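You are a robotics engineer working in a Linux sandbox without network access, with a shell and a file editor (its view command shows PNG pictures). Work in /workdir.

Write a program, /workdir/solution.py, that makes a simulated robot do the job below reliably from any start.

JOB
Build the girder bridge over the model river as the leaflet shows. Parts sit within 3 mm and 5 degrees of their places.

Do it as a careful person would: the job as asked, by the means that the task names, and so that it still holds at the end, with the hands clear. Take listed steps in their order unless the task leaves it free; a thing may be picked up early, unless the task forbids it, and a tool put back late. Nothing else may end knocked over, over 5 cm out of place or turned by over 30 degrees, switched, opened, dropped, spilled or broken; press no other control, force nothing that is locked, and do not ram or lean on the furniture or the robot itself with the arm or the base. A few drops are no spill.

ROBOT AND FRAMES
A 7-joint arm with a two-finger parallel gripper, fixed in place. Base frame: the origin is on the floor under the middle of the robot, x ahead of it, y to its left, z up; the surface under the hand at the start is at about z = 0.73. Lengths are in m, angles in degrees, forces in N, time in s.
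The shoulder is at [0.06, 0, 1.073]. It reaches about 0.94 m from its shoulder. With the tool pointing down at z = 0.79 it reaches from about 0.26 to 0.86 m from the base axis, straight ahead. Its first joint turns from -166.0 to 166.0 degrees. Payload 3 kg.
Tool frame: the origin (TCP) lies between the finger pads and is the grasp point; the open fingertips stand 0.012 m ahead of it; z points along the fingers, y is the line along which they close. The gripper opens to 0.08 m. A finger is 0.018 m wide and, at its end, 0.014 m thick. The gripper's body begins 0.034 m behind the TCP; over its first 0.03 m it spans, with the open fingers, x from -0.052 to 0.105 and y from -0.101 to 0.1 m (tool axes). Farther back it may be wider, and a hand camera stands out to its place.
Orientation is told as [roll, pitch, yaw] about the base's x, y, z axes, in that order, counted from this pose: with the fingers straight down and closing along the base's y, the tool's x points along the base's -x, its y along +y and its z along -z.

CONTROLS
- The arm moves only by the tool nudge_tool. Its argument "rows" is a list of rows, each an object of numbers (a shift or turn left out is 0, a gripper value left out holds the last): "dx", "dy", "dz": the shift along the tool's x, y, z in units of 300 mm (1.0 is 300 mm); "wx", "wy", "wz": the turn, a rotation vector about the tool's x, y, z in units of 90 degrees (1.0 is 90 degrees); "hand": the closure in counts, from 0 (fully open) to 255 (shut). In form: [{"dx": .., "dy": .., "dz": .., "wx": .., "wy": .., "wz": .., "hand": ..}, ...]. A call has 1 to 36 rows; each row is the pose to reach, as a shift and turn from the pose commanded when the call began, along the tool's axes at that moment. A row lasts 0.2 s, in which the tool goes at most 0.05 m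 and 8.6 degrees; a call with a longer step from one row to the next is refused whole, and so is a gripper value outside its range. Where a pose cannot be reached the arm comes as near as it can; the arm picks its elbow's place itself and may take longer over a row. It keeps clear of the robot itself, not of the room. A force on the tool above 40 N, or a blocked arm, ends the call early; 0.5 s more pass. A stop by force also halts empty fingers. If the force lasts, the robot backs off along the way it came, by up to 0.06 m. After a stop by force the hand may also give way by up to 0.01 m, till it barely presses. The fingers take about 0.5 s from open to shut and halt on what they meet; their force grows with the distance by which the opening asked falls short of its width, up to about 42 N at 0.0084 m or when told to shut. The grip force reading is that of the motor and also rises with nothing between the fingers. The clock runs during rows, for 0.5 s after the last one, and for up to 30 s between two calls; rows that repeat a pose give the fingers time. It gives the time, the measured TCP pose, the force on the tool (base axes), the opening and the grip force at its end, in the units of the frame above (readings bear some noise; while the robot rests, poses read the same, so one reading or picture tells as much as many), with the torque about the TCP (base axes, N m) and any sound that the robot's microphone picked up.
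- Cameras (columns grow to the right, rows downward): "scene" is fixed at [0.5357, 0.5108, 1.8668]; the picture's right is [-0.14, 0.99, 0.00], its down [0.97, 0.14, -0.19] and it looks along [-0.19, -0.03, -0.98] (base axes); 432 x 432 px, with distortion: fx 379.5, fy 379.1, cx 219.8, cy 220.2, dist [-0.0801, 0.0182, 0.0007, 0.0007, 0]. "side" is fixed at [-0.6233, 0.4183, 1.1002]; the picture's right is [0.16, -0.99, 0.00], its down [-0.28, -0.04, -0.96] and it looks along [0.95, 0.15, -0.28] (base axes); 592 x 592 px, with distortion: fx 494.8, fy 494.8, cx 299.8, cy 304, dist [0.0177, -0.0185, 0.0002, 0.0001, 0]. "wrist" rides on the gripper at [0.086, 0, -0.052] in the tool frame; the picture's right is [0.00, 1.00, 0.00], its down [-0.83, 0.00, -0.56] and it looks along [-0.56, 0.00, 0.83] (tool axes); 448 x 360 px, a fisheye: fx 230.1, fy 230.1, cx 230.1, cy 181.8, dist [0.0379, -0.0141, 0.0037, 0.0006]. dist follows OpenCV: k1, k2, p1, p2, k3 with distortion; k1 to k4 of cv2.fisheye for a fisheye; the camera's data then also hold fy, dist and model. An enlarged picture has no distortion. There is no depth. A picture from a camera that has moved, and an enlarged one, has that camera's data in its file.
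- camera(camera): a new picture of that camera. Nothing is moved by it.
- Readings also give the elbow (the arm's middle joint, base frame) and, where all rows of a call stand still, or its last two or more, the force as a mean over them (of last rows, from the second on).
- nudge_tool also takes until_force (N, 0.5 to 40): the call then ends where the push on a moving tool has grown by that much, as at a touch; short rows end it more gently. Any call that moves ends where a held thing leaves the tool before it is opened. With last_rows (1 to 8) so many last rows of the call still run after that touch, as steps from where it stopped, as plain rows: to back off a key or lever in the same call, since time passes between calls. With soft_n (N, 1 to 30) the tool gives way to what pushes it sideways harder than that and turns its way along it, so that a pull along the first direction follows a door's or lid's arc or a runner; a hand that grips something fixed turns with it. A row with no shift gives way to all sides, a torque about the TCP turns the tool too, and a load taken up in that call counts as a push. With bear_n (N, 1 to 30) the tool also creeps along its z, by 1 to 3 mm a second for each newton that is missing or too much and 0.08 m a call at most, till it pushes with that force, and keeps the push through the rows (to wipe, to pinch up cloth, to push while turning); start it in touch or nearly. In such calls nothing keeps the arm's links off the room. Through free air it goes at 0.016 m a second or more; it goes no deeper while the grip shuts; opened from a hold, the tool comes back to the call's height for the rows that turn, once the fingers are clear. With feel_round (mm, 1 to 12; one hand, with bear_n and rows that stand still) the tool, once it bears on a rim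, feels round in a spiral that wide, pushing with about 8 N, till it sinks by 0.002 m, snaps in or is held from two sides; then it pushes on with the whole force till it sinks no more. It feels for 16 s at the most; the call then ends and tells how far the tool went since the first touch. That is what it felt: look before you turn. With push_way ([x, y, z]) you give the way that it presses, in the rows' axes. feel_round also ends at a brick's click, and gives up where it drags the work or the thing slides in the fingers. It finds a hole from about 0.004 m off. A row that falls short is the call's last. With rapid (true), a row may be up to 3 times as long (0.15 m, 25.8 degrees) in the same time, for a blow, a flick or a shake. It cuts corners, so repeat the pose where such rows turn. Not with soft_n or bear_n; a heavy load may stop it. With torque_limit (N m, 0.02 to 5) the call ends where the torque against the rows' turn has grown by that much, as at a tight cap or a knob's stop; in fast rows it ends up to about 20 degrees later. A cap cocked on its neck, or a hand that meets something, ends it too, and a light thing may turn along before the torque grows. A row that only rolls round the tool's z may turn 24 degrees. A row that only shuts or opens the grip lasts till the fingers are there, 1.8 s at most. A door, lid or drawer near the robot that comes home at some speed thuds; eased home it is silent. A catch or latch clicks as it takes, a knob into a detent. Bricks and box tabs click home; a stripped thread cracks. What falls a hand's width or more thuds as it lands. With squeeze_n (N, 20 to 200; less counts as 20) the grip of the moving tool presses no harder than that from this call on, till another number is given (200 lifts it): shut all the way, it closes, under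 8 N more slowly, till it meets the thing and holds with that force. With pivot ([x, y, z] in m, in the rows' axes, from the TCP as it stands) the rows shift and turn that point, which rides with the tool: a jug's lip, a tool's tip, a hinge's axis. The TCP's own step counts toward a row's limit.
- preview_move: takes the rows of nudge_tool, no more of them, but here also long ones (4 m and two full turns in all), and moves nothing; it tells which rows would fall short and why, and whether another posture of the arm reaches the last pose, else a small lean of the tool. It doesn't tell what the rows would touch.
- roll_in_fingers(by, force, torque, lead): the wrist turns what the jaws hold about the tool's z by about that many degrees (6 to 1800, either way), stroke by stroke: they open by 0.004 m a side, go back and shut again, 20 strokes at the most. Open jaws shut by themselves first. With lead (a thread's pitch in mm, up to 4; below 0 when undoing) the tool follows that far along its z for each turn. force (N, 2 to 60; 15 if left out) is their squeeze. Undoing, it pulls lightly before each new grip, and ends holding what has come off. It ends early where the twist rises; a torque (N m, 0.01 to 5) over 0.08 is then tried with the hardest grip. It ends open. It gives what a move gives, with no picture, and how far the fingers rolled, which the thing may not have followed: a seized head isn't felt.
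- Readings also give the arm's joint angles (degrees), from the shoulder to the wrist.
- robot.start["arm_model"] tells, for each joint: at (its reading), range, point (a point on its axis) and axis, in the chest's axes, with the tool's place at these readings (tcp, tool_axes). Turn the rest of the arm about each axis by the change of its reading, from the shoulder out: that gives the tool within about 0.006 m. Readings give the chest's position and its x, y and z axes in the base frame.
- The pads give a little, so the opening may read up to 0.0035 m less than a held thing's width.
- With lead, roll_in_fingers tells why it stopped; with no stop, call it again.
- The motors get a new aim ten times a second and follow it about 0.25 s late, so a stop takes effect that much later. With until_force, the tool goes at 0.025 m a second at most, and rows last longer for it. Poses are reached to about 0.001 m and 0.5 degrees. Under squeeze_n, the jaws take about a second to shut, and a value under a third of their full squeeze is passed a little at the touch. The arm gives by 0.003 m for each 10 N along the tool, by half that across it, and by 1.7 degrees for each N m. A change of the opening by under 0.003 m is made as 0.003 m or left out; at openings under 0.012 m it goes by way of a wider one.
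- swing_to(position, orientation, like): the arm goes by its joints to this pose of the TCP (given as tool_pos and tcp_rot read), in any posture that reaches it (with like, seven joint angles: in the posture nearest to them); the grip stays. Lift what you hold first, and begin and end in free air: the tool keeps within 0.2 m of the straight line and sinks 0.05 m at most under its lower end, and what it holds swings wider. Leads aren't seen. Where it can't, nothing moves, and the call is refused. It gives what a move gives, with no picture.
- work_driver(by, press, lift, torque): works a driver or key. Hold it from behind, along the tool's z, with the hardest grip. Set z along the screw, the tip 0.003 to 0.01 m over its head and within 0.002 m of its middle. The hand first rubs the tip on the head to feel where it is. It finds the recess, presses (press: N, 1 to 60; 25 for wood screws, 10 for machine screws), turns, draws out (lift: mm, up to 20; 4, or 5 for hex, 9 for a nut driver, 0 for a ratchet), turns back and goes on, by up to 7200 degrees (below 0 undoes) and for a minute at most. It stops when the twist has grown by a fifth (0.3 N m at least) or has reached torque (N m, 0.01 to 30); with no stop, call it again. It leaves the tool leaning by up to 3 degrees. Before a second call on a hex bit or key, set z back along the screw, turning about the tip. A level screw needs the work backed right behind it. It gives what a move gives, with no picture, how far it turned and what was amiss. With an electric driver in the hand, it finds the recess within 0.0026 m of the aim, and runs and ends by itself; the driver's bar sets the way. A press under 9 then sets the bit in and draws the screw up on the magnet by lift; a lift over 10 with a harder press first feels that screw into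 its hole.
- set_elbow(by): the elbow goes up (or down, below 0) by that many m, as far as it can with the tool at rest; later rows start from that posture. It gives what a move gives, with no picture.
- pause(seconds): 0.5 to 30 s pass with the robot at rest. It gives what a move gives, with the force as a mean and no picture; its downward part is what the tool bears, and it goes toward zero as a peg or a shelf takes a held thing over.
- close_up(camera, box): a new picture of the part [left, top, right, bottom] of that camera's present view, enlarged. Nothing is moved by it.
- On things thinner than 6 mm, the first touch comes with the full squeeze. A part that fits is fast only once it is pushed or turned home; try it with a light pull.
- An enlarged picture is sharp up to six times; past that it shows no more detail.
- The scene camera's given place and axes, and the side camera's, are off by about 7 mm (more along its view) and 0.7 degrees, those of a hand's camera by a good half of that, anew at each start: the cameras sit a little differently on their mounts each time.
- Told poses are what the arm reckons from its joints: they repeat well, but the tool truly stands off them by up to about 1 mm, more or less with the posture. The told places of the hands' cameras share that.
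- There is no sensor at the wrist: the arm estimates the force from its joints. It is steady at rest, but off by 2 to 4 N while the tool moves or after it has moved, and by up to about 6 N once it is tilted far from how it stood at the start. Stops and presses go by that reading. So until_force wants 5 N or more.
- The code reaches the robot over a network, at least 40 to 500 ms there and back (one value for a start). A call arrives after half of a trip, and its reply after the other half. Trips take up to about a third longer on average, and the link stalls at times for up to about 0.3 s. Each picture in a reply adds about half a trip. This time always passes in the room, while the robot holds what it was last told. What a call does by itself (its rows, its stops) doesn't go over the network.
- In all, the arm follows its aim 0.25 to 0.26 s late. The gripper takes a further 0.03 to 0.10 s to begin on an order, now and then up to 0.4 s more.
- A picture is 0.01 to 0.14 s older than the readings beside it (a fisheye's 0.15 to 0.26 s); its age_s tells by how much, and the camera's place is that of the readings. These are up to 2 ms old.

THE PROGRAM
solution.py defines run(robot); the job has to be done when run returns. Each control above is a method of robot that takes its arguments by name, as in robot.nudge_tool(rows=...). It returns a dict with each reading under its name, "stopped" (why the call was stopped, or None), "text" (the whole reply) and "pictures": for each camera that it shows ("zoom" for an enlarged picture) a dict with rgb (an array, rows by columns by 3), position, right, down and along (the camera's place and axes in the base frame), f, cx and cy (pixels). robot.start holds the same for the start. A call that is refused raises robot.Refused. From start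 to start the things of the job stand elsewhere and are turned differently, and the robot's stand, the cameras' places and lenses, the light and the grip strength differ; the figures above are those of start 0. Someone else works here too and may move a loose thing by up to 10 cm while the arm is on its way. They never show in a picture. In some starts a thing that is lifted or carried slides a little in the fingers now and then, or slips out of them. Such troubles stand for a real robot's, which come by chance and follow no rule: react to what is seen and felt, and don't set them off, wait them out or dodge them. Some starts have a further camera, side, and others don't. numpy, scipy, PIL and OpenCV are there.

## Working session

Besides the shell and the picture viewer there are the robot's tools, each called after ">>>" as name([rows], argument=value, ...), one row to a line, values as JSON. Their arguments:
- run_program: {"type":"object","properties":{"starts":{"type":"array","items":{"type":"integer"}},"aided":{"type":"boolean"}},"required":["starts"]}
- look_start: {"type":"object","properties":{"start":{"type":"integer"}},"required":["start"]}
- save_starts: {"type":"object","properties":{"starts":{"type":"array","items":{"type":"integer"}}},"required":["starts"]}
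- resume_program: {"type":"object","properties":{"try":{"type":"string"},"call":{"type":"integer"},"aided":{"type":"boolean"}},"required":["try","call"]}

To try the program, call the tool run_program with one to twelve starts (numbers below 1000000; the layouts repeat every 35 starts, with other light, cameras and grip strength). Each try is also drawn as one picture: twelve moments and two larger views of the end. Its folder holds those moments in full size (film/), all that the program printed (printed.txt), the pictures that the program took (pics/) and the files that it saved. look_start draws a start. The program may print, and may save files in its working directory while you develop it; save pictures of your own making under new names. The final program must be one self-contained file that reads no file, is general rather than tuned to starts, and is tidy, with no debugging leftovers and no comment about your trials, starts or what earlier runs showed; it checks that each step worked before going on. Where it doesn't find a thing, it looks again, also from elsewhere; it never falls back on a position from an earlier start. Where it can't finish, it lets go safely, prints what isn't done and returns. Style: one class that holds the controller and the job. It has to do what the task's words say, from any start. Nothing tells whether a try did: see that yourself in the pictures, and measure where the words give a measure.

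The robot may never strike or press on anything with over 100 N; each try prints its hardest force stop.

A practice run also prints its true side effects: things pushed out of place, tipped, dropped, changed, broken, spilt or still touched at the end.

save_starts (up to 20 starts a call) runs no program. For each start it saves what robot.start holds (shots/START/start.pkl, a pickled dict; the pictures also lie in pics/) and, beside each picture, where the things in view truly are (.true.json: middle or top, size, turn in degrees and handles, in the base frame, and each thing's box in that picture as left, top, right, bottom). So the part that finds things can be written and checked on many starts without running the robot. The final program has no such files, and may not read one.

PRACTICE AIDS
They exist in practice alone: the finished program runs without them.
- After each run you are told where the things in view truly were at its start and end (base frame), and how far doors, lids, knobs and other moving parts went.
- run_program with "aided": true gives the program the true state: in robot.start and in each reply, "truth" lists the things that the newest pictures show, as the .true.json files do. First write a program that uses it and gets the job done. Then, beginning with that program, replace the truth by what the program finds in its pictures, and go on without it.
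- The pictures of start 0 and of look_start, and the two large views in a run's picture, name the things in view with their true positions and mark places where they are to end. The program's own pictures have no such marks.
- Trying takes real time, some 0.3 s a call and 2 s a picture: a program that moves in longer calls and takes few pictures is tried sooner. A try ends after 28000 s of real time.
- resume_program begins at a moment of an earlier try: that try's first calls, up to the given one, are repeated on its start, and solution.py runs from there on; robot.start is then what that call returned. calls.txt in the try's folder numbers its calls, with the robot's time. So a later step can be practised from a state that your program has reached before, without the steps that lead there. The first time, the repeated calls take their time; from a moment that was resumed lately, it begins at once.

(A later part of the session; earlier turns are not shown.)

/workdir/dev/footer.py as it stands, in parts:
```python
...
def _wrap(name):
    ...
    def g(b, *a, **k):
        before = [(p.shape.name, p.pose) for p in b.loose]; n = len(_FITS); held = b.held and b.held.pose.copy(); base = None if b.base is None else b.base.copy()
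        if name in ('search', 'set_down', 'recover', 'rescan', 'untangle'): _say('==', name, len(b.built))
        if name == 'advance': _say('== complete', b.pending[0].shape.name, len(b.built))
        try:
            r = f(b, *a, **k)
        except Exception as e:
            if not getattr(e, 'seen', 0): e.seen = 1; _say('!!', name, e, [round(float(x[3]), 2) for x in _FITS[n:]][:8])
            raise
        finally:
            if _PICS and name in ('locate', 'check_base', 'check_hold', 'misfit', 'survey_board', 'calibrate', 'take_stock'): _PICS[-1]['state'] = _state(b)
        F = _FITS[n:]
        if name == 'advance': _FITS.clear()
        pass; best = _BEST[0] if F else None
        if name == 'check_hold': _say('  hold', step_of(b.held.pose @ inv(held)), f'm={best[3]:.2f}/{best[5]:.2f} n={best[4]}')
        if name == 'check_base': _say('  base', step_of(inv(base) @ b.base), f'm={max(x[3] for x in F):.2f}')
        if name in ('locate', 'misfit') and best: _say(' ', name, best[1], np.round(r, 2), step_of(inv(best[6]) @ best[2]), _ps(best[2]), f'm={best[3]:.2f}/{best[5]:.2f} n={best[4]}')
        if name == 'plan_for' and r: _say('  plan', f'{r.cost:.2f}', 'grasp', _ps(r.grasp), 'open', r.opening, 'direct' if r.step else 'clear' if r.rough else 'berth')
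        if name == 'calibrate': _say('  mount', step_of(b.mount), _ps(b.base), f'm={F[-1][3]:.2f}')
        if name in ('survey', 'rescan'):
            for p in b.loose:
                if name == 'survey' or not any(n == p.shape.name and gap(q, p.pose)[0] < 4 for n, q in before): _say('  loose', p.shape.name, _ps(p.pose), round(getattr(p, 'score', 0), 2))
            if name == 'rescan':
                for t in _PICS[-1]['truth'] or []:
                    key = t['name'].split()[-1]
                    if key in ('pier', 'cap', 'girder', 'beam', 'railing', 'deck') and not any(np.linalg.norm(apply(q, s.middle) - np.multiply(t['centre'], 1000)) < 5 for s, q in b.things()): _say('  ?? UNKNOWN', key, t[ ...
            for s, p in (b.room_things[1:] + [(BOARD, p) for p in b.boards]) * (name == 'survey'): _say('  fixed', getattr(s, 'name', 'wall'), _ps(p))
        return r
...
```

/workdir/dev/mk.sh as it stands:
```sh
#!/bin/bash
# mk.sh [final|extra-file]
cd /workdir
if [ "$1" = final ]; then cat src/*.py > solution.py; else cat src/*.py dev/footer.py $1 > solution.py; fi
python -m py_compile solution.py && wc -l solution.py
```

>>> run_program(starts=[175,189,194,196,202,209], aided=true)

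```text
start 175: the program ran to its end; ended at 69 s after 34 calls; force stops 0; side effects: none; picture: runs/022_start175/film.png
truly, at the start (base frame, m): river base middle [0.358, 0.445, 0.742], turned 37.0 degrees; stone pier middle [0.019, 0.767, 0.765], turned -54.0 degrees; pier cap middle [0.136, 0.681, 0.746], turned -162.0 degrees; plate girder middle [0.126, 0.832, 0.757], turned -40.0 degrees; cross beam middle [-0.055, 0.657, 0.748], turned -64.0 degrees; cross beam middle [0.06, 0.56, 0.748], turned -31.0 degrees; bridge railing middle [0.099, 0.8, 0.758], turned -40.0 degrees; stone pier middle [0.594, 0.088, 0.746], turned 146.0 degrees; pier cap middle [0.487, 0.171, 0.746], turned -44.0 degrees; plate girder middle [0.615, 0.345, 0.757], turned -44.0 degrees; cross beam middle [0.442, 0.215, 0.748], turned -44.0 degrees; cross beam middle [0.365, 0.215, 0.748], turned -60.0 degrees; bridge railing middle [0.586, 0.315, 0.758], turned -44.0 degrees; track deck middle [0.54, 0.268, 0.747], turned -44.0 degrees; bridge deck board middle [0.534, 0.262, 0.743], turned -44.0 degrees; bridge leaflet middle [0.643, 0.626, 0.863], turned -33.0 degrees
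truly, at the end (base frame, m): river base middle [0.358, 0.445, 0.742], turned 37.0 degrees; stone pier middle [0.019, 0.767, 0.765], turned -54.0 degrees; pier cap middle [0.136, 0.681, 0.746], turned -162.0 degrees; plate girder middle [0.126, 0.832, 0.757], turned -40.0 degrees; cross beam middle [-0.055, 0.657, 0.748], turned -64.0 degrees; cross beam middle [0.06, 0.56, 0.748], turned -31.0 degrees; bridge railing middle [0.099, 0.8, 0.758], turned -40.0 degrees; stone pier middle [0.594, 0.088, 0.746], turned 146.0 degrees; pier cap middle [0.487, 0.171, 0.746], turned -44.0 degrees; plate girder middle [0.615, 0.345, 0.757], turned -44.0 degrees; cross beam middle [0.442, 0.215, 0.748], turned -44.0 degrees; cross beam middle [0.365, 0.215, 0.748], turned -60.0 degrees; bridge railing middle [0.586, 0.315, 0.758], turned -44.0 degrees; track deck middle [0.54, 0.268, 0.747], turned -44.0 degrees; bridge parts board middle [0.052, 0.743, 0.743], turned -40.0 degrees; green plug middle [-0.099, 1.109, 0.737], turned -45.0 degrees
nc(a, 'round', decimals=decimals, out=out)
    return _wrapit(obj, method, *args, **kwds)
    result = getattr(arr, method)(*args, **kwds)
numpy._core._exceptions._UFuncOutputCastingError: Cannot cast ufunc 'multiply' output from dtype('float64') to dtype('bool') with casting rule 'same_kind'

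start 189: the program ran to its end; ended at 65 s after 32 calls; force stops 0; side effects: none; picture: runs/022_start189/film.png
truly, at the start (base frame, m): river base middle [0.445, 0.448, 0.742], turned 52.0 degrees; stone pier middle [0.104, 0.812, 0.765], turned 38.0 degrees; pier cap middle [0.056, 0.605, 0.746], turned -160.0 degrees; plate girder middle [0.243, 0.808, 0.757], turned -47.0 degrees; cross beam middle [0.02, 0.734, 0.748], turned -27.0 degrees; cross beam middle [0.236, 0.652, 0.748], turned -18.0 degrees; bridge railing middle [0.213, 0.779, 0.758], turned -47.0 degrees; stone pier middle [0.594, 0.095, 0.765], turned 25.0 degrees; pier cap middle [0.559, 0.165, 0.746], turned -53.0 degrees; plate girder middle [0.712, 0.318, 0.757], turned -53.0 degrees; cross beam middle [0.482, 0.185, 0.748], turned 149.0 degrees; cross beam middle [0.485, 0.298, 0.748], turned -44.0 degrees; bridge railing middle [0.678, 0.292, 0.758], turned -53.0 degrees; track deck middle [0.697, 0.149, 0.743], turned -50.0 degrees; bridge parts board middle [0.159, 0.729, 0.743], turned -47.0 degrees
truly, at the end (base frame, m): river base middle [0.445, 0.448, 0.742], turned 52.0 degrees; stone pier middle [0.104, 0.812, 0.765], turned 38.0 degrees; pier cap middle [0.056, 0.605, 0.746], turned -160.0 degrees; plate girder middle [0.243, 0.808, 0.757], turned -47.0 degrees; cross beam middle [0.02, 0.734, 0.748], turned -27.0 degrees; cross beam middle [0.236, 0.652, 0.748], turned -18.0 degrees; bridge railing middle [0.213, 0.779, 0.758], turned -47.0 degrees; stone pier middle [0.594, 0.095, 0.765], turned 25.0 degrees; pier cap middle [0.559, 0.165, 0.746], turned -53.0 degrees; plate girder middle [0.712, 0.318, 0.757], turned -53.0 degrees; cross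 beam middle [0.482, 0.185, 0.748], turned 149.0 degrees; cross beam middle [0.485, 0.298, 0.748], turned -44.0 degrees; bridge railing middle [0.678, 0.292, 0.758], turned -53.0 degrees; track deck middle [0.697, 0.149, 0.743], turned -50.0 degrees; bridge deck board middle [0.62, 0.247, 0.743], turned -53.0 degrees
nc(a, 'round', decimals=decimals, out=out)
    return _wrapit(obj, method, *args, **kwds)
    result = getattr(arr, method)(*args, **kwds)
numpy._core._exceptions._UFuncOutputCastingError: Cannot cast ufunc 'multiply' output from dtype('float64') to dtype('bool') with casting rule 'same_kind'

start 194: the program ran to its end; ended at 75 s after 35 calls; force stops 0; side effects: none; picture: runs/022_start194/film.png
truly, at the start (base frame, m): river base middle [0.374, 0.389, 0.742], turned -149.0 degrees; stone pier middle [0.178, 0.469, 0.765], turned -121.0 degrees; pier cap middle [0.063, 0.564, 0.746], turned 50.0 degrees; plate girder middle [0.253, 0.694, 0.757], turned -31.0 degrees; cross beam middle [0.187, 0.579, 0.748], turned 44.0 degrees; cross beam middle [0.063, 0.717, 0.74], turned -52.0 degrees; bridge railing middle [0.231, 0.658, 0.758], turned -31.0 degrees; stone pier middle [0.582, -0.022, 0.762], turned -56.0 degrees; pier cap middle [0.652, 0.04, 0.746], turned -30.0 degrees; plate girder middle [0.734, 0.24, 0.757], turned -30.0 degrees; cross beam middle [0.598, 0.071, 0.748], turned -30.0 degrees; cross beam middle [0.553, 0.097, 0.748], turned -30.0 degrees; bridge railing middle [0.713, 0.204, 0.758], turned -30.0 degrees; track deck middle [0.715, 0.139, 0.744], turned 145.0 degrees; bridge parts board middle [0.193, 0.595, 0.743], turned -31.0 degrees
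truly, at the end (base frame, m): river base middle [0.374, 0.389, 0.742], turned -149.0 degrees; stone pier middle [0.178, 0.469, 0.765], turned -121.0 degrees; pier cap middle [0.063, 0.564, 0.746], turned 50.0 degrees; plate girder middle [0.253, 0.694, 0.757], turned -31.0 degrees; cross beam middle [0.187, 0.579, 0.748], turned 44.0 degrees; cross beam middle [0.063, 0.717, 0.74], turned -52.0 degrees; bridge railing middle [0.231, 0.658, 0.758], turned -31.0 degrees; stone pier middle [0.582, -0.022, 0.762], turned -56.0 degrees; pier cap middle [0.652, 0.04, 0.746], turned -30.0 degrees; plate girder middle [0.734, 0.24, 0.757], turned -30.0 degrees; cross beam middle [0.598, 0.071, 0.748], turned -30.0 degrees; cross beam middle [0.553, 0.097, 0.748], turned -30.0 degrees; bridge railing middle [0.713, 0.204, 0.758], turned -30.0 degrees; track deck middle [0.715, 0.139, 0.744], turned 145.0 degrees; bridge parts board middle [0.193, 0.595, 0.743], turned -31.0 degrees
nc(a, 'round', decimals=decimals, out=out)
    return _wrapit(obj, method, *args, **kwds)
    result = getattr(arr, method)(*args, **kwds)
numpy._core._exceptions._UFuncOutputCastingError: Cannot cast ufunc 'multiply' output from dtype('float64') to dtype('bool') with casting rule 'same_kind'

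start 196: the program ran to its end; ended at 69 s after 34 calls; force stops 0; side effects: none; picture: runs/022_start196/film.png
truly, at the start (base frame, m): river base middle [0.427, 0.55, 0.742], turned -45.0 degrees; stone pier middle [-0.027, 0.76, 0.763], turned 86.0 degrees; pier cap middle [0.107, 0.771, 0.746], turned 60.0 degrees; plate girder middle [0.227, 0.817, 0.757], turned -44.0 degrees; cross beam middle [0.18, 0.611, 0.748], turned -11.0 degrees; cross beam middle [0.037, 0.651, 0.748], turned 119.0 degrees; bridge railing middle [0.198, 0.787, 0.758], turned -44.0 degrees; stone pier middle [0.641, 0.097, 0.746], turned 150.0 degrees; pier cap middle [0.517, 0.166, 0.746], turned -102.0 degrees; plate girder middle [0.664, 0.379, 0.757], turned -42.0 degrees; cross beam middle [0.494, 0.244, 0.748], turned -42.0 degrees; cross beam middle [0.456, 0.279, 0.748], turned -42.0 degrees; bridge railing middle [0.635, 0.348, 0.758], turned -42.0 degrees; track deck middle [0.592, 0.3, 0.747], turned -42.0 degrees; bridge deck board middle [0.585, 0.294, 0.743], turned -42.0 degrees
truly, at the end (base frame, m): river base middle [0.427, 0.55, 0.742], turned -45.0 degrees; stone pier middle [-0.027, 0.76, 0.763], turned 86.0 degrees; pier cap middle [0.107, 0.771, 0.746], turned 60.0 degrees; plate girder middle [0.227, 0.817, 0.757], turned -44.0 degrees; cross beam middle [0.18, 0.611, 0.748], turned -11.0 degrees; cross beam middle [0.037, 0.651, 0.748], turned 119.0 degrees; bridge railing middle [0.198, 0.787, 0.758], turned -44.0 degrees; stone pier middle [0.641, 0.097, 0.746], turned 150.0 degrees; pier cap middle [0.517, 0.166, 0.746], turned -102.0 degrees; plate girder middle [0.664, 0.379, 0.757], turned -42.0 degrees; cross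 beam middle [0.494, 0.244, 0.748], turned -42.0 degrees; cross beam middle [0.456, 0.279, 0.748], turned -42.0 degrees; bridge railing middle [0.635, 0.348, 0.758], turned -42.0 degrees; track deck middle [0.592, 0.3, 0.747], turned -42.0 degrees; bridge parts board middle [0.146, 0.734, 0.743], turned -44.0 degrees; black plug middle [-0.11, 1.131, 0.737], turned -45.0 degrees
nc(a, 'round', decimals=decimals, out=out)
    return _wrapit(obj, method, *args, **kwds)
    result = getattr(arr, method)(*args, **kwds)
numpy._core._exceptions._UFuncOutputCastingError: Cannot cast ufunc 'multiply' output from dtype('float64') to dtype('bool') with casting rule 'same_kind'

start 202: the program ran to its end; ended at 72 s after 35 calls; force stops 0; side effects: none; picture: runs/022_start202/film.png
truly, at the start (base frame, m): river base middle [0.28, 0.485, 0.742], turned 43.0 degrees; stone pier middle [0.064, 0.545, 0.765], turned -22.0 degrees; pier cap middle [-0.015, 0.644, 0.746], turned -36.0 degrees; plate girder middle [0.134, 0.8, 0.757], turned -36.0 degrees; cross beam middle [0.144, 0.645, 0.748], turned -65.0 degrees; cross beam middle [0.018, 0.759, 0.748], turned -80.0 degrees; bridge railing middle [0.11, 0.766, 0.758], turned -36.0 degrees; stone pier middle [0.537, 0.057, 0.746], turned -73.0 degrees; pier cap middle [0.435, 0.172, 0.746], turned -33.0 degrees; plate girder middle [0.595, 0.339, 0.757], turned -48.0 degrees; cross beam middle [0.413, 0.221, 0.748], turned -48.0 degrees; cross beam middle [0.378, 0.26, 0.748], turned -48.0 degrees; bridge railing middle [0.564, 0.311, 0.758], turned -48.0 degrees; track deck middle [0.515, 0.267, 0.747], turned -48.0 degrees; bridge deck board middle [0.508, 0.261, 0.743], turned -48.0 degrees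; bridge leaflet middle [0.568, 0.674, 0.863], turned -42.0 degrees
truly, at the end (base frame, m): river base middle [0.28, 0.485, 0.742], turned 43.0 degrees; stone pier middle [0.064, 0.545, 0.765], turned -22.0 degrees; pier cap middle [-0.015, 0.644, 0.746], turned -36.0 degrees; plate girder middle [0.134, 0.8, 0.757], turned -36.0 degrees; cross beam middle [0.144, 0.645, 0.748], turned -65.0 degrees; cross beam middle [0.018, 0.759, 0.748], turned -80.0 degrees; bridge railing middle [0.11, 0.766, 0.758], turned -36.0 degrees; stone pier middle [0.537, 0.057, 0.746], turned -73.0 degrees; pier cap middle [0.435, 0.172, 0.746], turned -33.0 degrees; plate girder middle [0.595, 0.339, 0.757], turned -48.0 degrees; cross beam middle [0.413, 0.221, 0.748], turned -48.0 degrees; cross beam middle [0.378, 0.26, 0.748], turned -48.0 degrees; bridge railing middle [0.564, 0.311, 0.758], turned -48.0 degrees; track deck middle [0.515, 0.267, 0.747], turned -48.0 degrees; bridge parts board middle [0.066, 0.706, 0.743], turned -36.0 degrees
nc(a, 'round', decimals=decimals, out=out)
    return _wrapit(obj, method, *args, **kwds)
    result = getattr(arr, method)(*args, **kwds)
numpy._core._exceptions._UFuncOutputCastingError: Cannot cast ufunc 'multiply' output from dtype('float64') to dtype('bool') with casting rule 'same_kind'

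start 209: the program ran to its end; ended at 70 s after 32 calls; force stops 0; side effects: none; picture: runs/022_start209/film.png
truly, at the start (base frame, m): river base middle [0.506, 0.525, 0.742], turned -40.0 degrees; stone pier middle [0.068, 0.753, 0.746], turned -46.0 degrees; pier cap middle [0.15, 0.617, 0.746], turned -60.0 degrees; plate girder middle [0.316, 0.76, 0.757], turned -47.0 degrees; cross beam middle [0.198, 0.746, 0.748], turned -165.0 degrees; cross beam middle [0.252, 0.54, 0.748], turned 26.0 degrees; bridge railing middle [0.286, 0.731, 0.758], turned -47.0 degrees; stone pier middle [0.647, 0.137, 0.765], turned 15.0 degrees; pier cap middle [0.512, 0.224, 0.746], turned -150.0 degrees; plate girder middle [0.777, 0.339, 0.757], turned -45.0 degrees; cross beam middle [0.603, 0.211, 0.748], turned -45.0 degrees; cross beam middle [0.549, 0.305, 0.74], turned -48.0 degrees; bridge railing middle [0.748, 0.31, 0.758], turned -45.0 degrees; track deck middle [0.788, 0.183, 0.743], turned 128.0 degrees; bridge parts board middle [0.232, 0.68, 0.743], turned -47.0 degrees
truly, at the end (base frame, m): river base middle [0.506, 0.525, 0.742], turned -40.0 degrees; stone pier middle [0.068, 0.753, 0.746], turned -46.0 degrees; pier cap middle [0.15, 0.617, 0.746], turned -60.0 degrees; plate girder middle [0.316, 0.76, 0.757], turned -47.0 degrees; cross beam middle [0.198, 0.746, 0.748], turned -165.0 degrees; cross beam middle [0.252, 0.54, 0.748], turned 26.0 degrees; bridge railing middle [0.286, 0.731, 0.758], turned -47.0 degrees; stone pier middle [0.647, 0.137, 0.765], turned 15.0 degrees; pier cap middle [0.512, 0.224, 0.746], turned -150.0 degrees; plate girder middle [0.777, 0.339, 0.757], turned -45.0 degrees; cross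 beam middle [0.603, 0.211, 0.748], turned -45.0 degrees; cross beam middle [0.549, 0.305, 0.74], turned -48.0 degrees; bridge railing middle [0.748, 0.31, 0.758], turned -45.0 degrees; track deck middle [0.788, 0.183, 0.743], turned 128.0 degrees; bridge deck board middle [0.696, 0.257, 0.743], turned -45.0 degrees
nc(a, 'round', decimals=decimals, out=out)
    return _wrapit(obj, method, *args, **kwds)
    result = getattr(arr, method)(*args, **kwds)
numpy._core._exceptions._UFuncOutputCastingError: Cannot cast ufunc 'multiply' output from dtype('float64') to dtype('bool') with casting rule 'same_kind'
```

```bash
cd /workdir; sed -i 's/np.round(r, 2), step_of/round(float(r), 2), step_of/' dev/footer.py; dev/mk.sh
```

```text
1536 solution.py
```

>>> run_program(starts=[175,189,194,196,202,209], aided=true)

```text
start 175: the program ran to its end; ended at 579 s after 387 calls; force stops 0; side effects: none; picture: runs/023_start175/film.png
truly, at the start (base frame, m): river base middle [0.358, 0.445, 0.742], turned 37.0 degrees; stone pier middle [0.019, 0.767, 0.765], turned -54.0 degrees; pier cap middle [0.136, 0.681, 0.746], turned -162.0 degrees; plate girder middle [0.126, 0.832, 0.757], turned -40.0 degrees; cross beam middle [-0.055, 0.657, 0.748], turned -64.0 degrees; cross beam middle [0.06, 0.56, 0.748], turned -31.0 degrees; bridge railing middle [0.099, 0.8, 0.758], turned -40.0 degrees; stone pier middle [0.594, 0.088, 0.746], turned 146.0 degrees; pier cap middle [0.487, 0.171, 0.746], turned -44.0 degrees; plate girder middle [0.615, 0.345, 0.757], turned -44.0 degrees; cross beam middle [0.442, 0.215, 0.748], turned -44.0 degrees; cross beam middle [0.365, 0.215, 0.748], turned -60.0 degrees; bridge railing middle [0.586, 0.315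, 0.758], turned -44.0 degrees; track deck middle [0.54, 0.268, 0.747], turned -44.0 degrees; bridge deck board middle [0.534, 0.262, 0.743], turned -44.0 degrees; bridge leaflet middle [0.643, 0.626, 0.863], turned -33.0 degrees
truly, at the end (base frame, m): river base middle [0.358, 0.445, 0.742], turned 37.0 degrees; stone pier middle [0.29, 0.394, 0.773], turned -143.0 degrees; pier cap middle [0.428, 0.495, 0.8], turned -144.0 degrees; plate girder middle [0.342, 0.469, 0.815], turned 36.0 degrees; cross beam middle [0.386, 0.463, 0.831], turned -144.0 degrees; cross beam middle [0.334, 0.425, 0.831], turned -144.0 degrees; bridge railing middle [0.333, 0.481, 0.85], turned -144.0 degrees; stone pier middle [0.427, 0.495, 0.773], turned 37.0 degrees; pier cap middle [0.291, 0.394, 0.8], turned 36.0 degrees; plate girder middle [0.378, 0.421, 0.815], turned -144.0 degrees; cross beam middle [0.438, 0.501, 0.831], turned 36.0 degrees; cross beam middle [0.282, 0.388, 0.831], turned 37.0 degrees; bridge railing middle [0.387, 0.408, 0.85], turned -144.0 degrees; track deck middle [0.36, 0.444, 0.838], turned -144.0 degrees; bridge deck board middle [0.534, 0.262, 0.743], turned -44.0 degrees; bridge leaflet middle [0.643, 0.626, 0.863], turned -33.0 degrees
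The bridge is built.

start 189: the program ran to its end; ended at 542 s after 342 calls; force stops 0; side effects: none; picture: runs/023_start189/film.png
truly, at the start (base frame, m): river base middle [0.445, 0.448, 0.742], turned 52.0 degrees; stone pier middle [0.104, 0.812, 0.765], turned 38.0 degrees; pier cap middle [0.056, 0.605, 0.746], turned -160.0 degrees; plate girder middle [0.243, 0.808, 0.757], turned -47.0 degrees; cross beam middle [0.02, 0.734, 0.748], turned -27.0 degrees; cross beam middle [0.236, 0.652, 0.748], turned -18.0 degrees; bridge railing middle [0.213, 0.779, 0.758], turned -47.0 degrees; stone pier middle [0.594, 0.095, 0.765], turned 25.0 degrees; pier cap middle [0.559, 0.165, 0.746], turned -53.0 degrees; plate girder middle [0.712, 0.318, 0.757], turned -53.0 degrees; cross beam middle [0.482, 0.185, 0.748], turned 149.0 degrees; cross beam middle [0.485, 0.298, 0.748], turned -44.0 degrees; bridge railing middle [0.678, 0.292, 0.758], turned -53.0 degrees; track deck middle [0.697, 0.149, 0.743], turned -50.0 degrees; bridge parts board middle [0.159, 0.729, 0.743], turned -47.0 degrees
truly, at the end (base frame, m): river base middle [0.445, 0.448, 0.742], turned 52.0 degrees; stone pier middle [0.393, 0.381, 0.773], turned 52.0 degrees; pier cap middle [0.394, 0.381, 0.8], turned -128.0 degrees; plate girder middle [0.47, 0.43, 0.815], turned -128.0 degrees; cross beam middle [0.427, 0.423, 0.831], turned -128.0 degrees; cross beam middle [0.466, 0.474, 0.831], turned 52.0 degrees; bridge railing middle [0.482, 0.42, 0.85], turned -128.0 degrees; stone pier middle [0.497, 0.516, 0.773], turned 52.0 degrees; pier cap middle [0.498, 0.516, 0.8], turned 52.0 degrees; plate girder middle [0.422, 0.467, 0.815], turned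 -128.0 degrees; cross beam middle [0.388, 0.372, 0.831], turned -127.0 degrees; cross beam middle [0.505, 0.524, 0.831], turned -127.0 degrees; bridge railing middle [0.411, 0.474, 0.85], turned -128.0 degrees; track deck middle [0.446, 0.447, 0.838], turned -128.0 degrees; bridge leaflet middle [0.712, 0.666, 0.863], turned -64.0 degrees; bridge deck board middle [0.621, 0.249, 0.743], turned -52.0 degrees
Trouble: the fingers did not close on the cross beam.
The bridge is built.

start 194: the program ran to its end; ended at 817 s after 451 calls; force stops 1, the hardest at 40 N; side effects: none; picture: runs/023_start194/film.png
truly, at the start (base frame, m): river base middle [0.374, 0.389, 0.742], turned -149.0 degrees; stone pier middle [0.178, 0.469, 0.765], turned -121.0 degrees; pier cap middle [0.063, 0.564, 0.746], turned 50.0 degrees; plate girder middle [0.253, 0.694, 0.757], turned -31.0 degrees; cross beam middle [0.187, 0.579, 0.748], turned 44.0 degrees; cross beam middle [0.063, 0.717, 0.74], turned -52.0 degrees; bridge railing middle [0.231, 0.658, 0.758], turned -31.0 degrees; stone pier middle [0.582, -0.022, 0.762], turned -56.0 degrees; pier cap middle [0.652, 0.04, 0.746], turned -30.0 degrees; plate girder middle [0.734, 0.24, 0.757], turned -30.0 degrees; cross beam middle [0.598, 0.071, 0.748], turned -30.0 degrees; cross beam middle [0.553, 0.097, 0.748], turned -30.0 degrees; bridge railing middle [0.713, 0.204, 0.758], turned -30.0 degrees; track deck middle [0.715, 0.139, 0.744], turned 145.0 degrees; bridge parts board middle [0.193, 0.595, 0.743], turned -31.0 degrees
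truly, at the end (base frame, m): river base middle [0.374, 0.389, 0.742], turned -149.0 degrees; stone pier middle [0.302, 0.345, 0.773], turned -148.0 degrees; pier cap middle [0.302, 0.345, 0.8], turned 31.0 degrees; plate girder middle [0.39, 0.364, 0.815], turned -148.0 degrees; cross beam middle [0.292, 0.339, 0.831], turned 32.0 degrees; cross beam middle [0.401, 0.407, 0.831], turned -149.0 degrees; bridge railing middle [0.35, 0.428, 0.85], turned 32.0 degrees; stone pier middle [0.446, 0.434, 0.773], turned 32.0 degrees; pier cap middle [0.447, 0.434, 0.8], turned 31.0 degrees; plate girder middle [0.358, 0.415, 0.815], turned 32.0 degrees; cross beam middle [0.346, 0.373, 0.831], turned 32.0 degrees; cross beam middle [0.455, 0.44, 0.831], turned 32.0 degrees; bridge railing middle [0.397, 0.351, 0.85], turned 32.0 degrees; track deck middle [0.373, 0.39, 0.838], turned -148.0 degrees; bridge parts board middle [0.192, 0.593, 0.743], turned -31.0 degrees; bridge deck board middle [0.676, 0.14, 0.743], turned -30.0 degrees
Trouble: the cap has slipped from the fingers.
Trouble: the railing has slipped from the fingers.
Trouble: the fingers met something beside the railing.
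Trouble: the fingers did not close on the railing.
The bridge is built.

start 196: the program ran to its end; ended at 259 s after 255 calls; force stops 0; side effects: none; picture: runs/023_start196/film.png
truly, at the start (base frame, m): river base middle [0.427, 0.55, 0.742], turned -45.0 degrees; stone pier middle [-0.027, 0.76, 0.763], turned 86.0 degrees; pier cap middle [0.107, 0.771, 0.746], turned 60.0 degrees; plate girder middle [0.227, 0.817, 0.757], turned -44.0 degrees; cross beam middle [0.18, 0.611, 0.748], turned -11.0 degrees; cross beam middle [0.037, 0.651, 0.748], turned 119.0 degrees; bridge railing middle [0.198, 0.787, 0.758], turned -44.0 degrees; stone pier middle [0.641, 0.097, 0.746], turned 150.0 degrees; pier cap middle [0.517, 0.166, 0.746], turned -102.0 degrees; plate girder middle [0.664, 0.379, 0.757], turned -42.0 degrees; cross beam middle [0.494, 0.244, 0.748], turned -42.0 degrees; cross beam middle [0.456, 0.279, 0.748], turned -42.0 degrees; bridge railing middle [0.635, 0.348, 0.758], turned -42.0 degrees; track deck middle [0.592, 0.3, 0.747], turned -42.0 degrees; bridge deck board middle [0.585, 0.294, 0.743], turned -42.0 degrees
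truly, at the end (base frame, m): river base middle [0.427, 0.55, 0.742], turned -45.0 degrees; stone pier middle [0.487, 0.49, 0.774], turned -45.0 degrees; pier cap middle [0.107, 0.771, 0.746], turned 60.0 degrees; plate girder middle [0.227, 0.817, 0.757], turned -44.0 degrees; cross beam middle [0.18, 0.611, 0.748], turned -11.0 degrees; cross beam middle [0.037, 0.651, 0.748], turned 119.0 degrees; bridge railing middle [0.198, 0.787, 0.758], turned -44.0 degrees; stone pier middle [0.07, 0.74, 0.76], turned -120.0 degrees; pier cap middle [0.517, 0.166, 0.746], turned -102.0 degrees; plate girder middle [0.664, 0.379, 0.757], turned -42.0 degrees; cross beam middle [0.494, 0.244, 0.748], turned -42.0 degrees; cross beam middle [0.456, 0.279, 0.748], turned -42.0 degrees; bridge railing middle [0.635, 0.348, 0.758], turned -42.0 degrees; track deck middle [0.592, 0.3, 0.747], turned -42.0 degrees; bridge parts board middle [0.146, 0.734, 0.743], turned -44.0 degrees
Trouble: the pier has slipped from the fingers.
Trouble: the arm fell short of its aim.
Trouble: the arm fell short of its aim.
Trouble: the camera cannot be brought to look there.
Trouble: the camera cannot be brought to look there.
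Trouble: the camera cannot be brought to look there.
Trouble: the camera cannot be brought to look there.
Trouble: the camera cannot be brought to look there.
Trouble: the camera cannot be brought to look there.
Trouble: the camera cannot be brought to look there.
Trouble: the camera cannot be brought to look there.
Trouble: the camera cannot be brought to look there.
Trouble: the camera cannot be brought to look there.
Trouble: the camera cannot be brought to look there.
Trouble: the camera cannot be brought to look there.
Not built in: pier, cap, cap, girder, girder, cross beam, cross beam, cross beam, cross beam, track, railing, railing

start 202: the program ran to its end; ended at 552 s after 359 calls; force stops 0; side effects: none; picture: runs/023_start202/film.png
truly, at the start (base frame, m): river base middle [0.28, 0.485, 0.742], turned 43.0 degrees; stone pier middle [0.064, 0.545, 0.765], turned -22.0 degrees; pier cap middle [-0.015, 0.644, 0.746], turned -36.0 degrees; plate girder middle [0.134, 0.8, 0.757], turned -36.0 degrees; cross beam middle [0.144, 0.645, 0.748], turned -65.0 degrees; cross beam middle [0.018, 0.759, 0.748], turned -80.0 degrees; bridge railing middle [0.11, 0.766, 0.758], turned -36.0 degrees; stone pier middle [0.537, 0.057, 0.746], turned -73.0 degrees; pier cap middle [0.435, 0.172, 0.746], turned -33.0 degrees; plate girder middle [0.595, 0.339, 0.757], turned -48.0 degrees; cross beam middle [0.413, 0.221, 0.748], turned -48.0 degrees; cross beam middle [0.378, 0.26, 0.748], turned -48.0 degrees; bridge railing middle [0.564, 0.311, 0.758], turned -48.0 degrees; track deck middle [0.515, 0.267, 0.747], turned -48.0 degrees; bridge deck board middle [0.508, 0.261, 0.743], turned -48.0 degrees; bridge leaflet middle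 [0.568, 0.674, 0.863], turned -42.0 degrees
truly, at the end (base frame, m): river base middle [0.28, 0.485, 0.742], turned 43.0 degrees; stone pier middle [0.218, 0.427, 0.773], turned 43.0 degrees; pier cap middle [0.218, 0.427, 0.8], turned -137.0 degrees; plate girder middle [0.261, 0.507, 0.815], turned 43.0 degrees; cross beam middle [0.351, 0.551, 0.831], turned -137.0 degrees; cross beam middle [0.304, 0.507, 0.831], turned -137.0 degrees; bridge railing middle [0.25, 0.518, 0.85], turned -137.0 degrees; stone pier middle [0.343, 0.543, 0.773], turned -137.0 degrees; pier cap middle [0.343, 0.542, 0.8], turned 43.0 degrees; plate girder middle [0.301, 0.463, 0.815], turned -137.0 degrees; cross beam middle [0.257, 0.463, 0.831], turned 43.0 degrees; cross beam middle [0.21, 0.42, 0.831], turned 43.0 degrees; bridge railing middle [0.312, 0.452, 0.85], turned -137.0 degrees; track deck middle [0.281, 0.485, 0.838], turned 43.0 degrees; bridge leaflet middle [0.568, 0.674, 0.863], turned -42.0 degrees; bridge parts board middle [0.066, 0.706, 0.743], turned -36.0 degrees
The bridge is built.

start 209: the program ran to its end; ended at 1846 s after 801 calls; force stops 0; side effects: none; picture: runs/023_start209/film.png
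truly, at the start (base frame, m): river base middle [0.506, 0.525, 0.742], turned -40.0 degrees; stone pier middle [0.068, 0.753, 0.746], turned -46.0 degrees; pier cap middle [0.15, 0.617, 0.746], turned -60.0 degrees; plate girder middle [0.316, 0.76, 0.757], turned -47.0 degrees; cross beam middle [0.198, 0.746, 0.748], turned -165.0 degrees; cross beam middle [0.252, 0.54, 0.748], turned 26.0 degrees; bridge railing middle [0.286, 0.731, 0.758], turned -47.0 degrees; stone pier middle [0.647, 0.137, 0.765], turned 15.0 degrees; pier cap middle [0.512, 0.224, 0.746], turned -150.0 degrees; plate girder middle [0.777, 0.339, 0.757], turned -45.0 degrees; cross beam middle [0.603, 0.211, 0.748], turned -45.0 degrees; cross beam middle [0.549, 0.305, 0.74], turned -48.0 degrees; bridge railing middle [0.748, 0.31, 0.758], turned -45.0 degrees; track deck middle [0.788, 0.183, 0.743], turned 128.0 degrees; bridge parts board middle [0.232, 0.68, 0.743], turned -47.0 degrees
truly, at the end (base frame, m): river base middle [0.506, 0.525, 0.742], turned -40.0 degrees; stone pier middle [0.571, 0.471, 0.773], turned 140.0 degrees; pier cap middle [0.44, 0.579, 0.8], turned -40.0 degrees; plate girder middle [0.486, 0.502, 0.815], turned -40.0 degrees; cross beam middle [0.48, 0.545, 0.831], turned 140.0 degrees; cross beam middle [0.432, 0.586, 0.831], turned -40.0 degrees; bridge railing middle [0.476, 0.49, 0.85], turned -40.0 degrees; stone pier middle [0.44, 0.58, 0.773], turned -40.0 degrees; pier cap middle [0.57, 0.47, 0.8], turned 140.0 degrees; plate girder middle [0.524, 0.548, 0.815], turned -40.0 degrees; cross beam middle [0.53, 0.504, 0.831], turned -40.0 degrees; cross beam middle [0.579, 0.463, 0.831], turned -39.0 degrees; bridge railing middle [0.533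, 0.559, 0.85], turned -40.0 degrees; track deck middle [0.505, 0.524, 0.838], turned 140.0 degrees; bridge parts board middle [0.232, 0.68, 0.743], turned -46.0 degrees; bridge leaflet middle [0.752, 0.703, 0.863], turned -32.0 degrees
Trouble: the fingers met something beside the pier.
Trouble: the track has slipped from the fingers.
The bridge is built.
```

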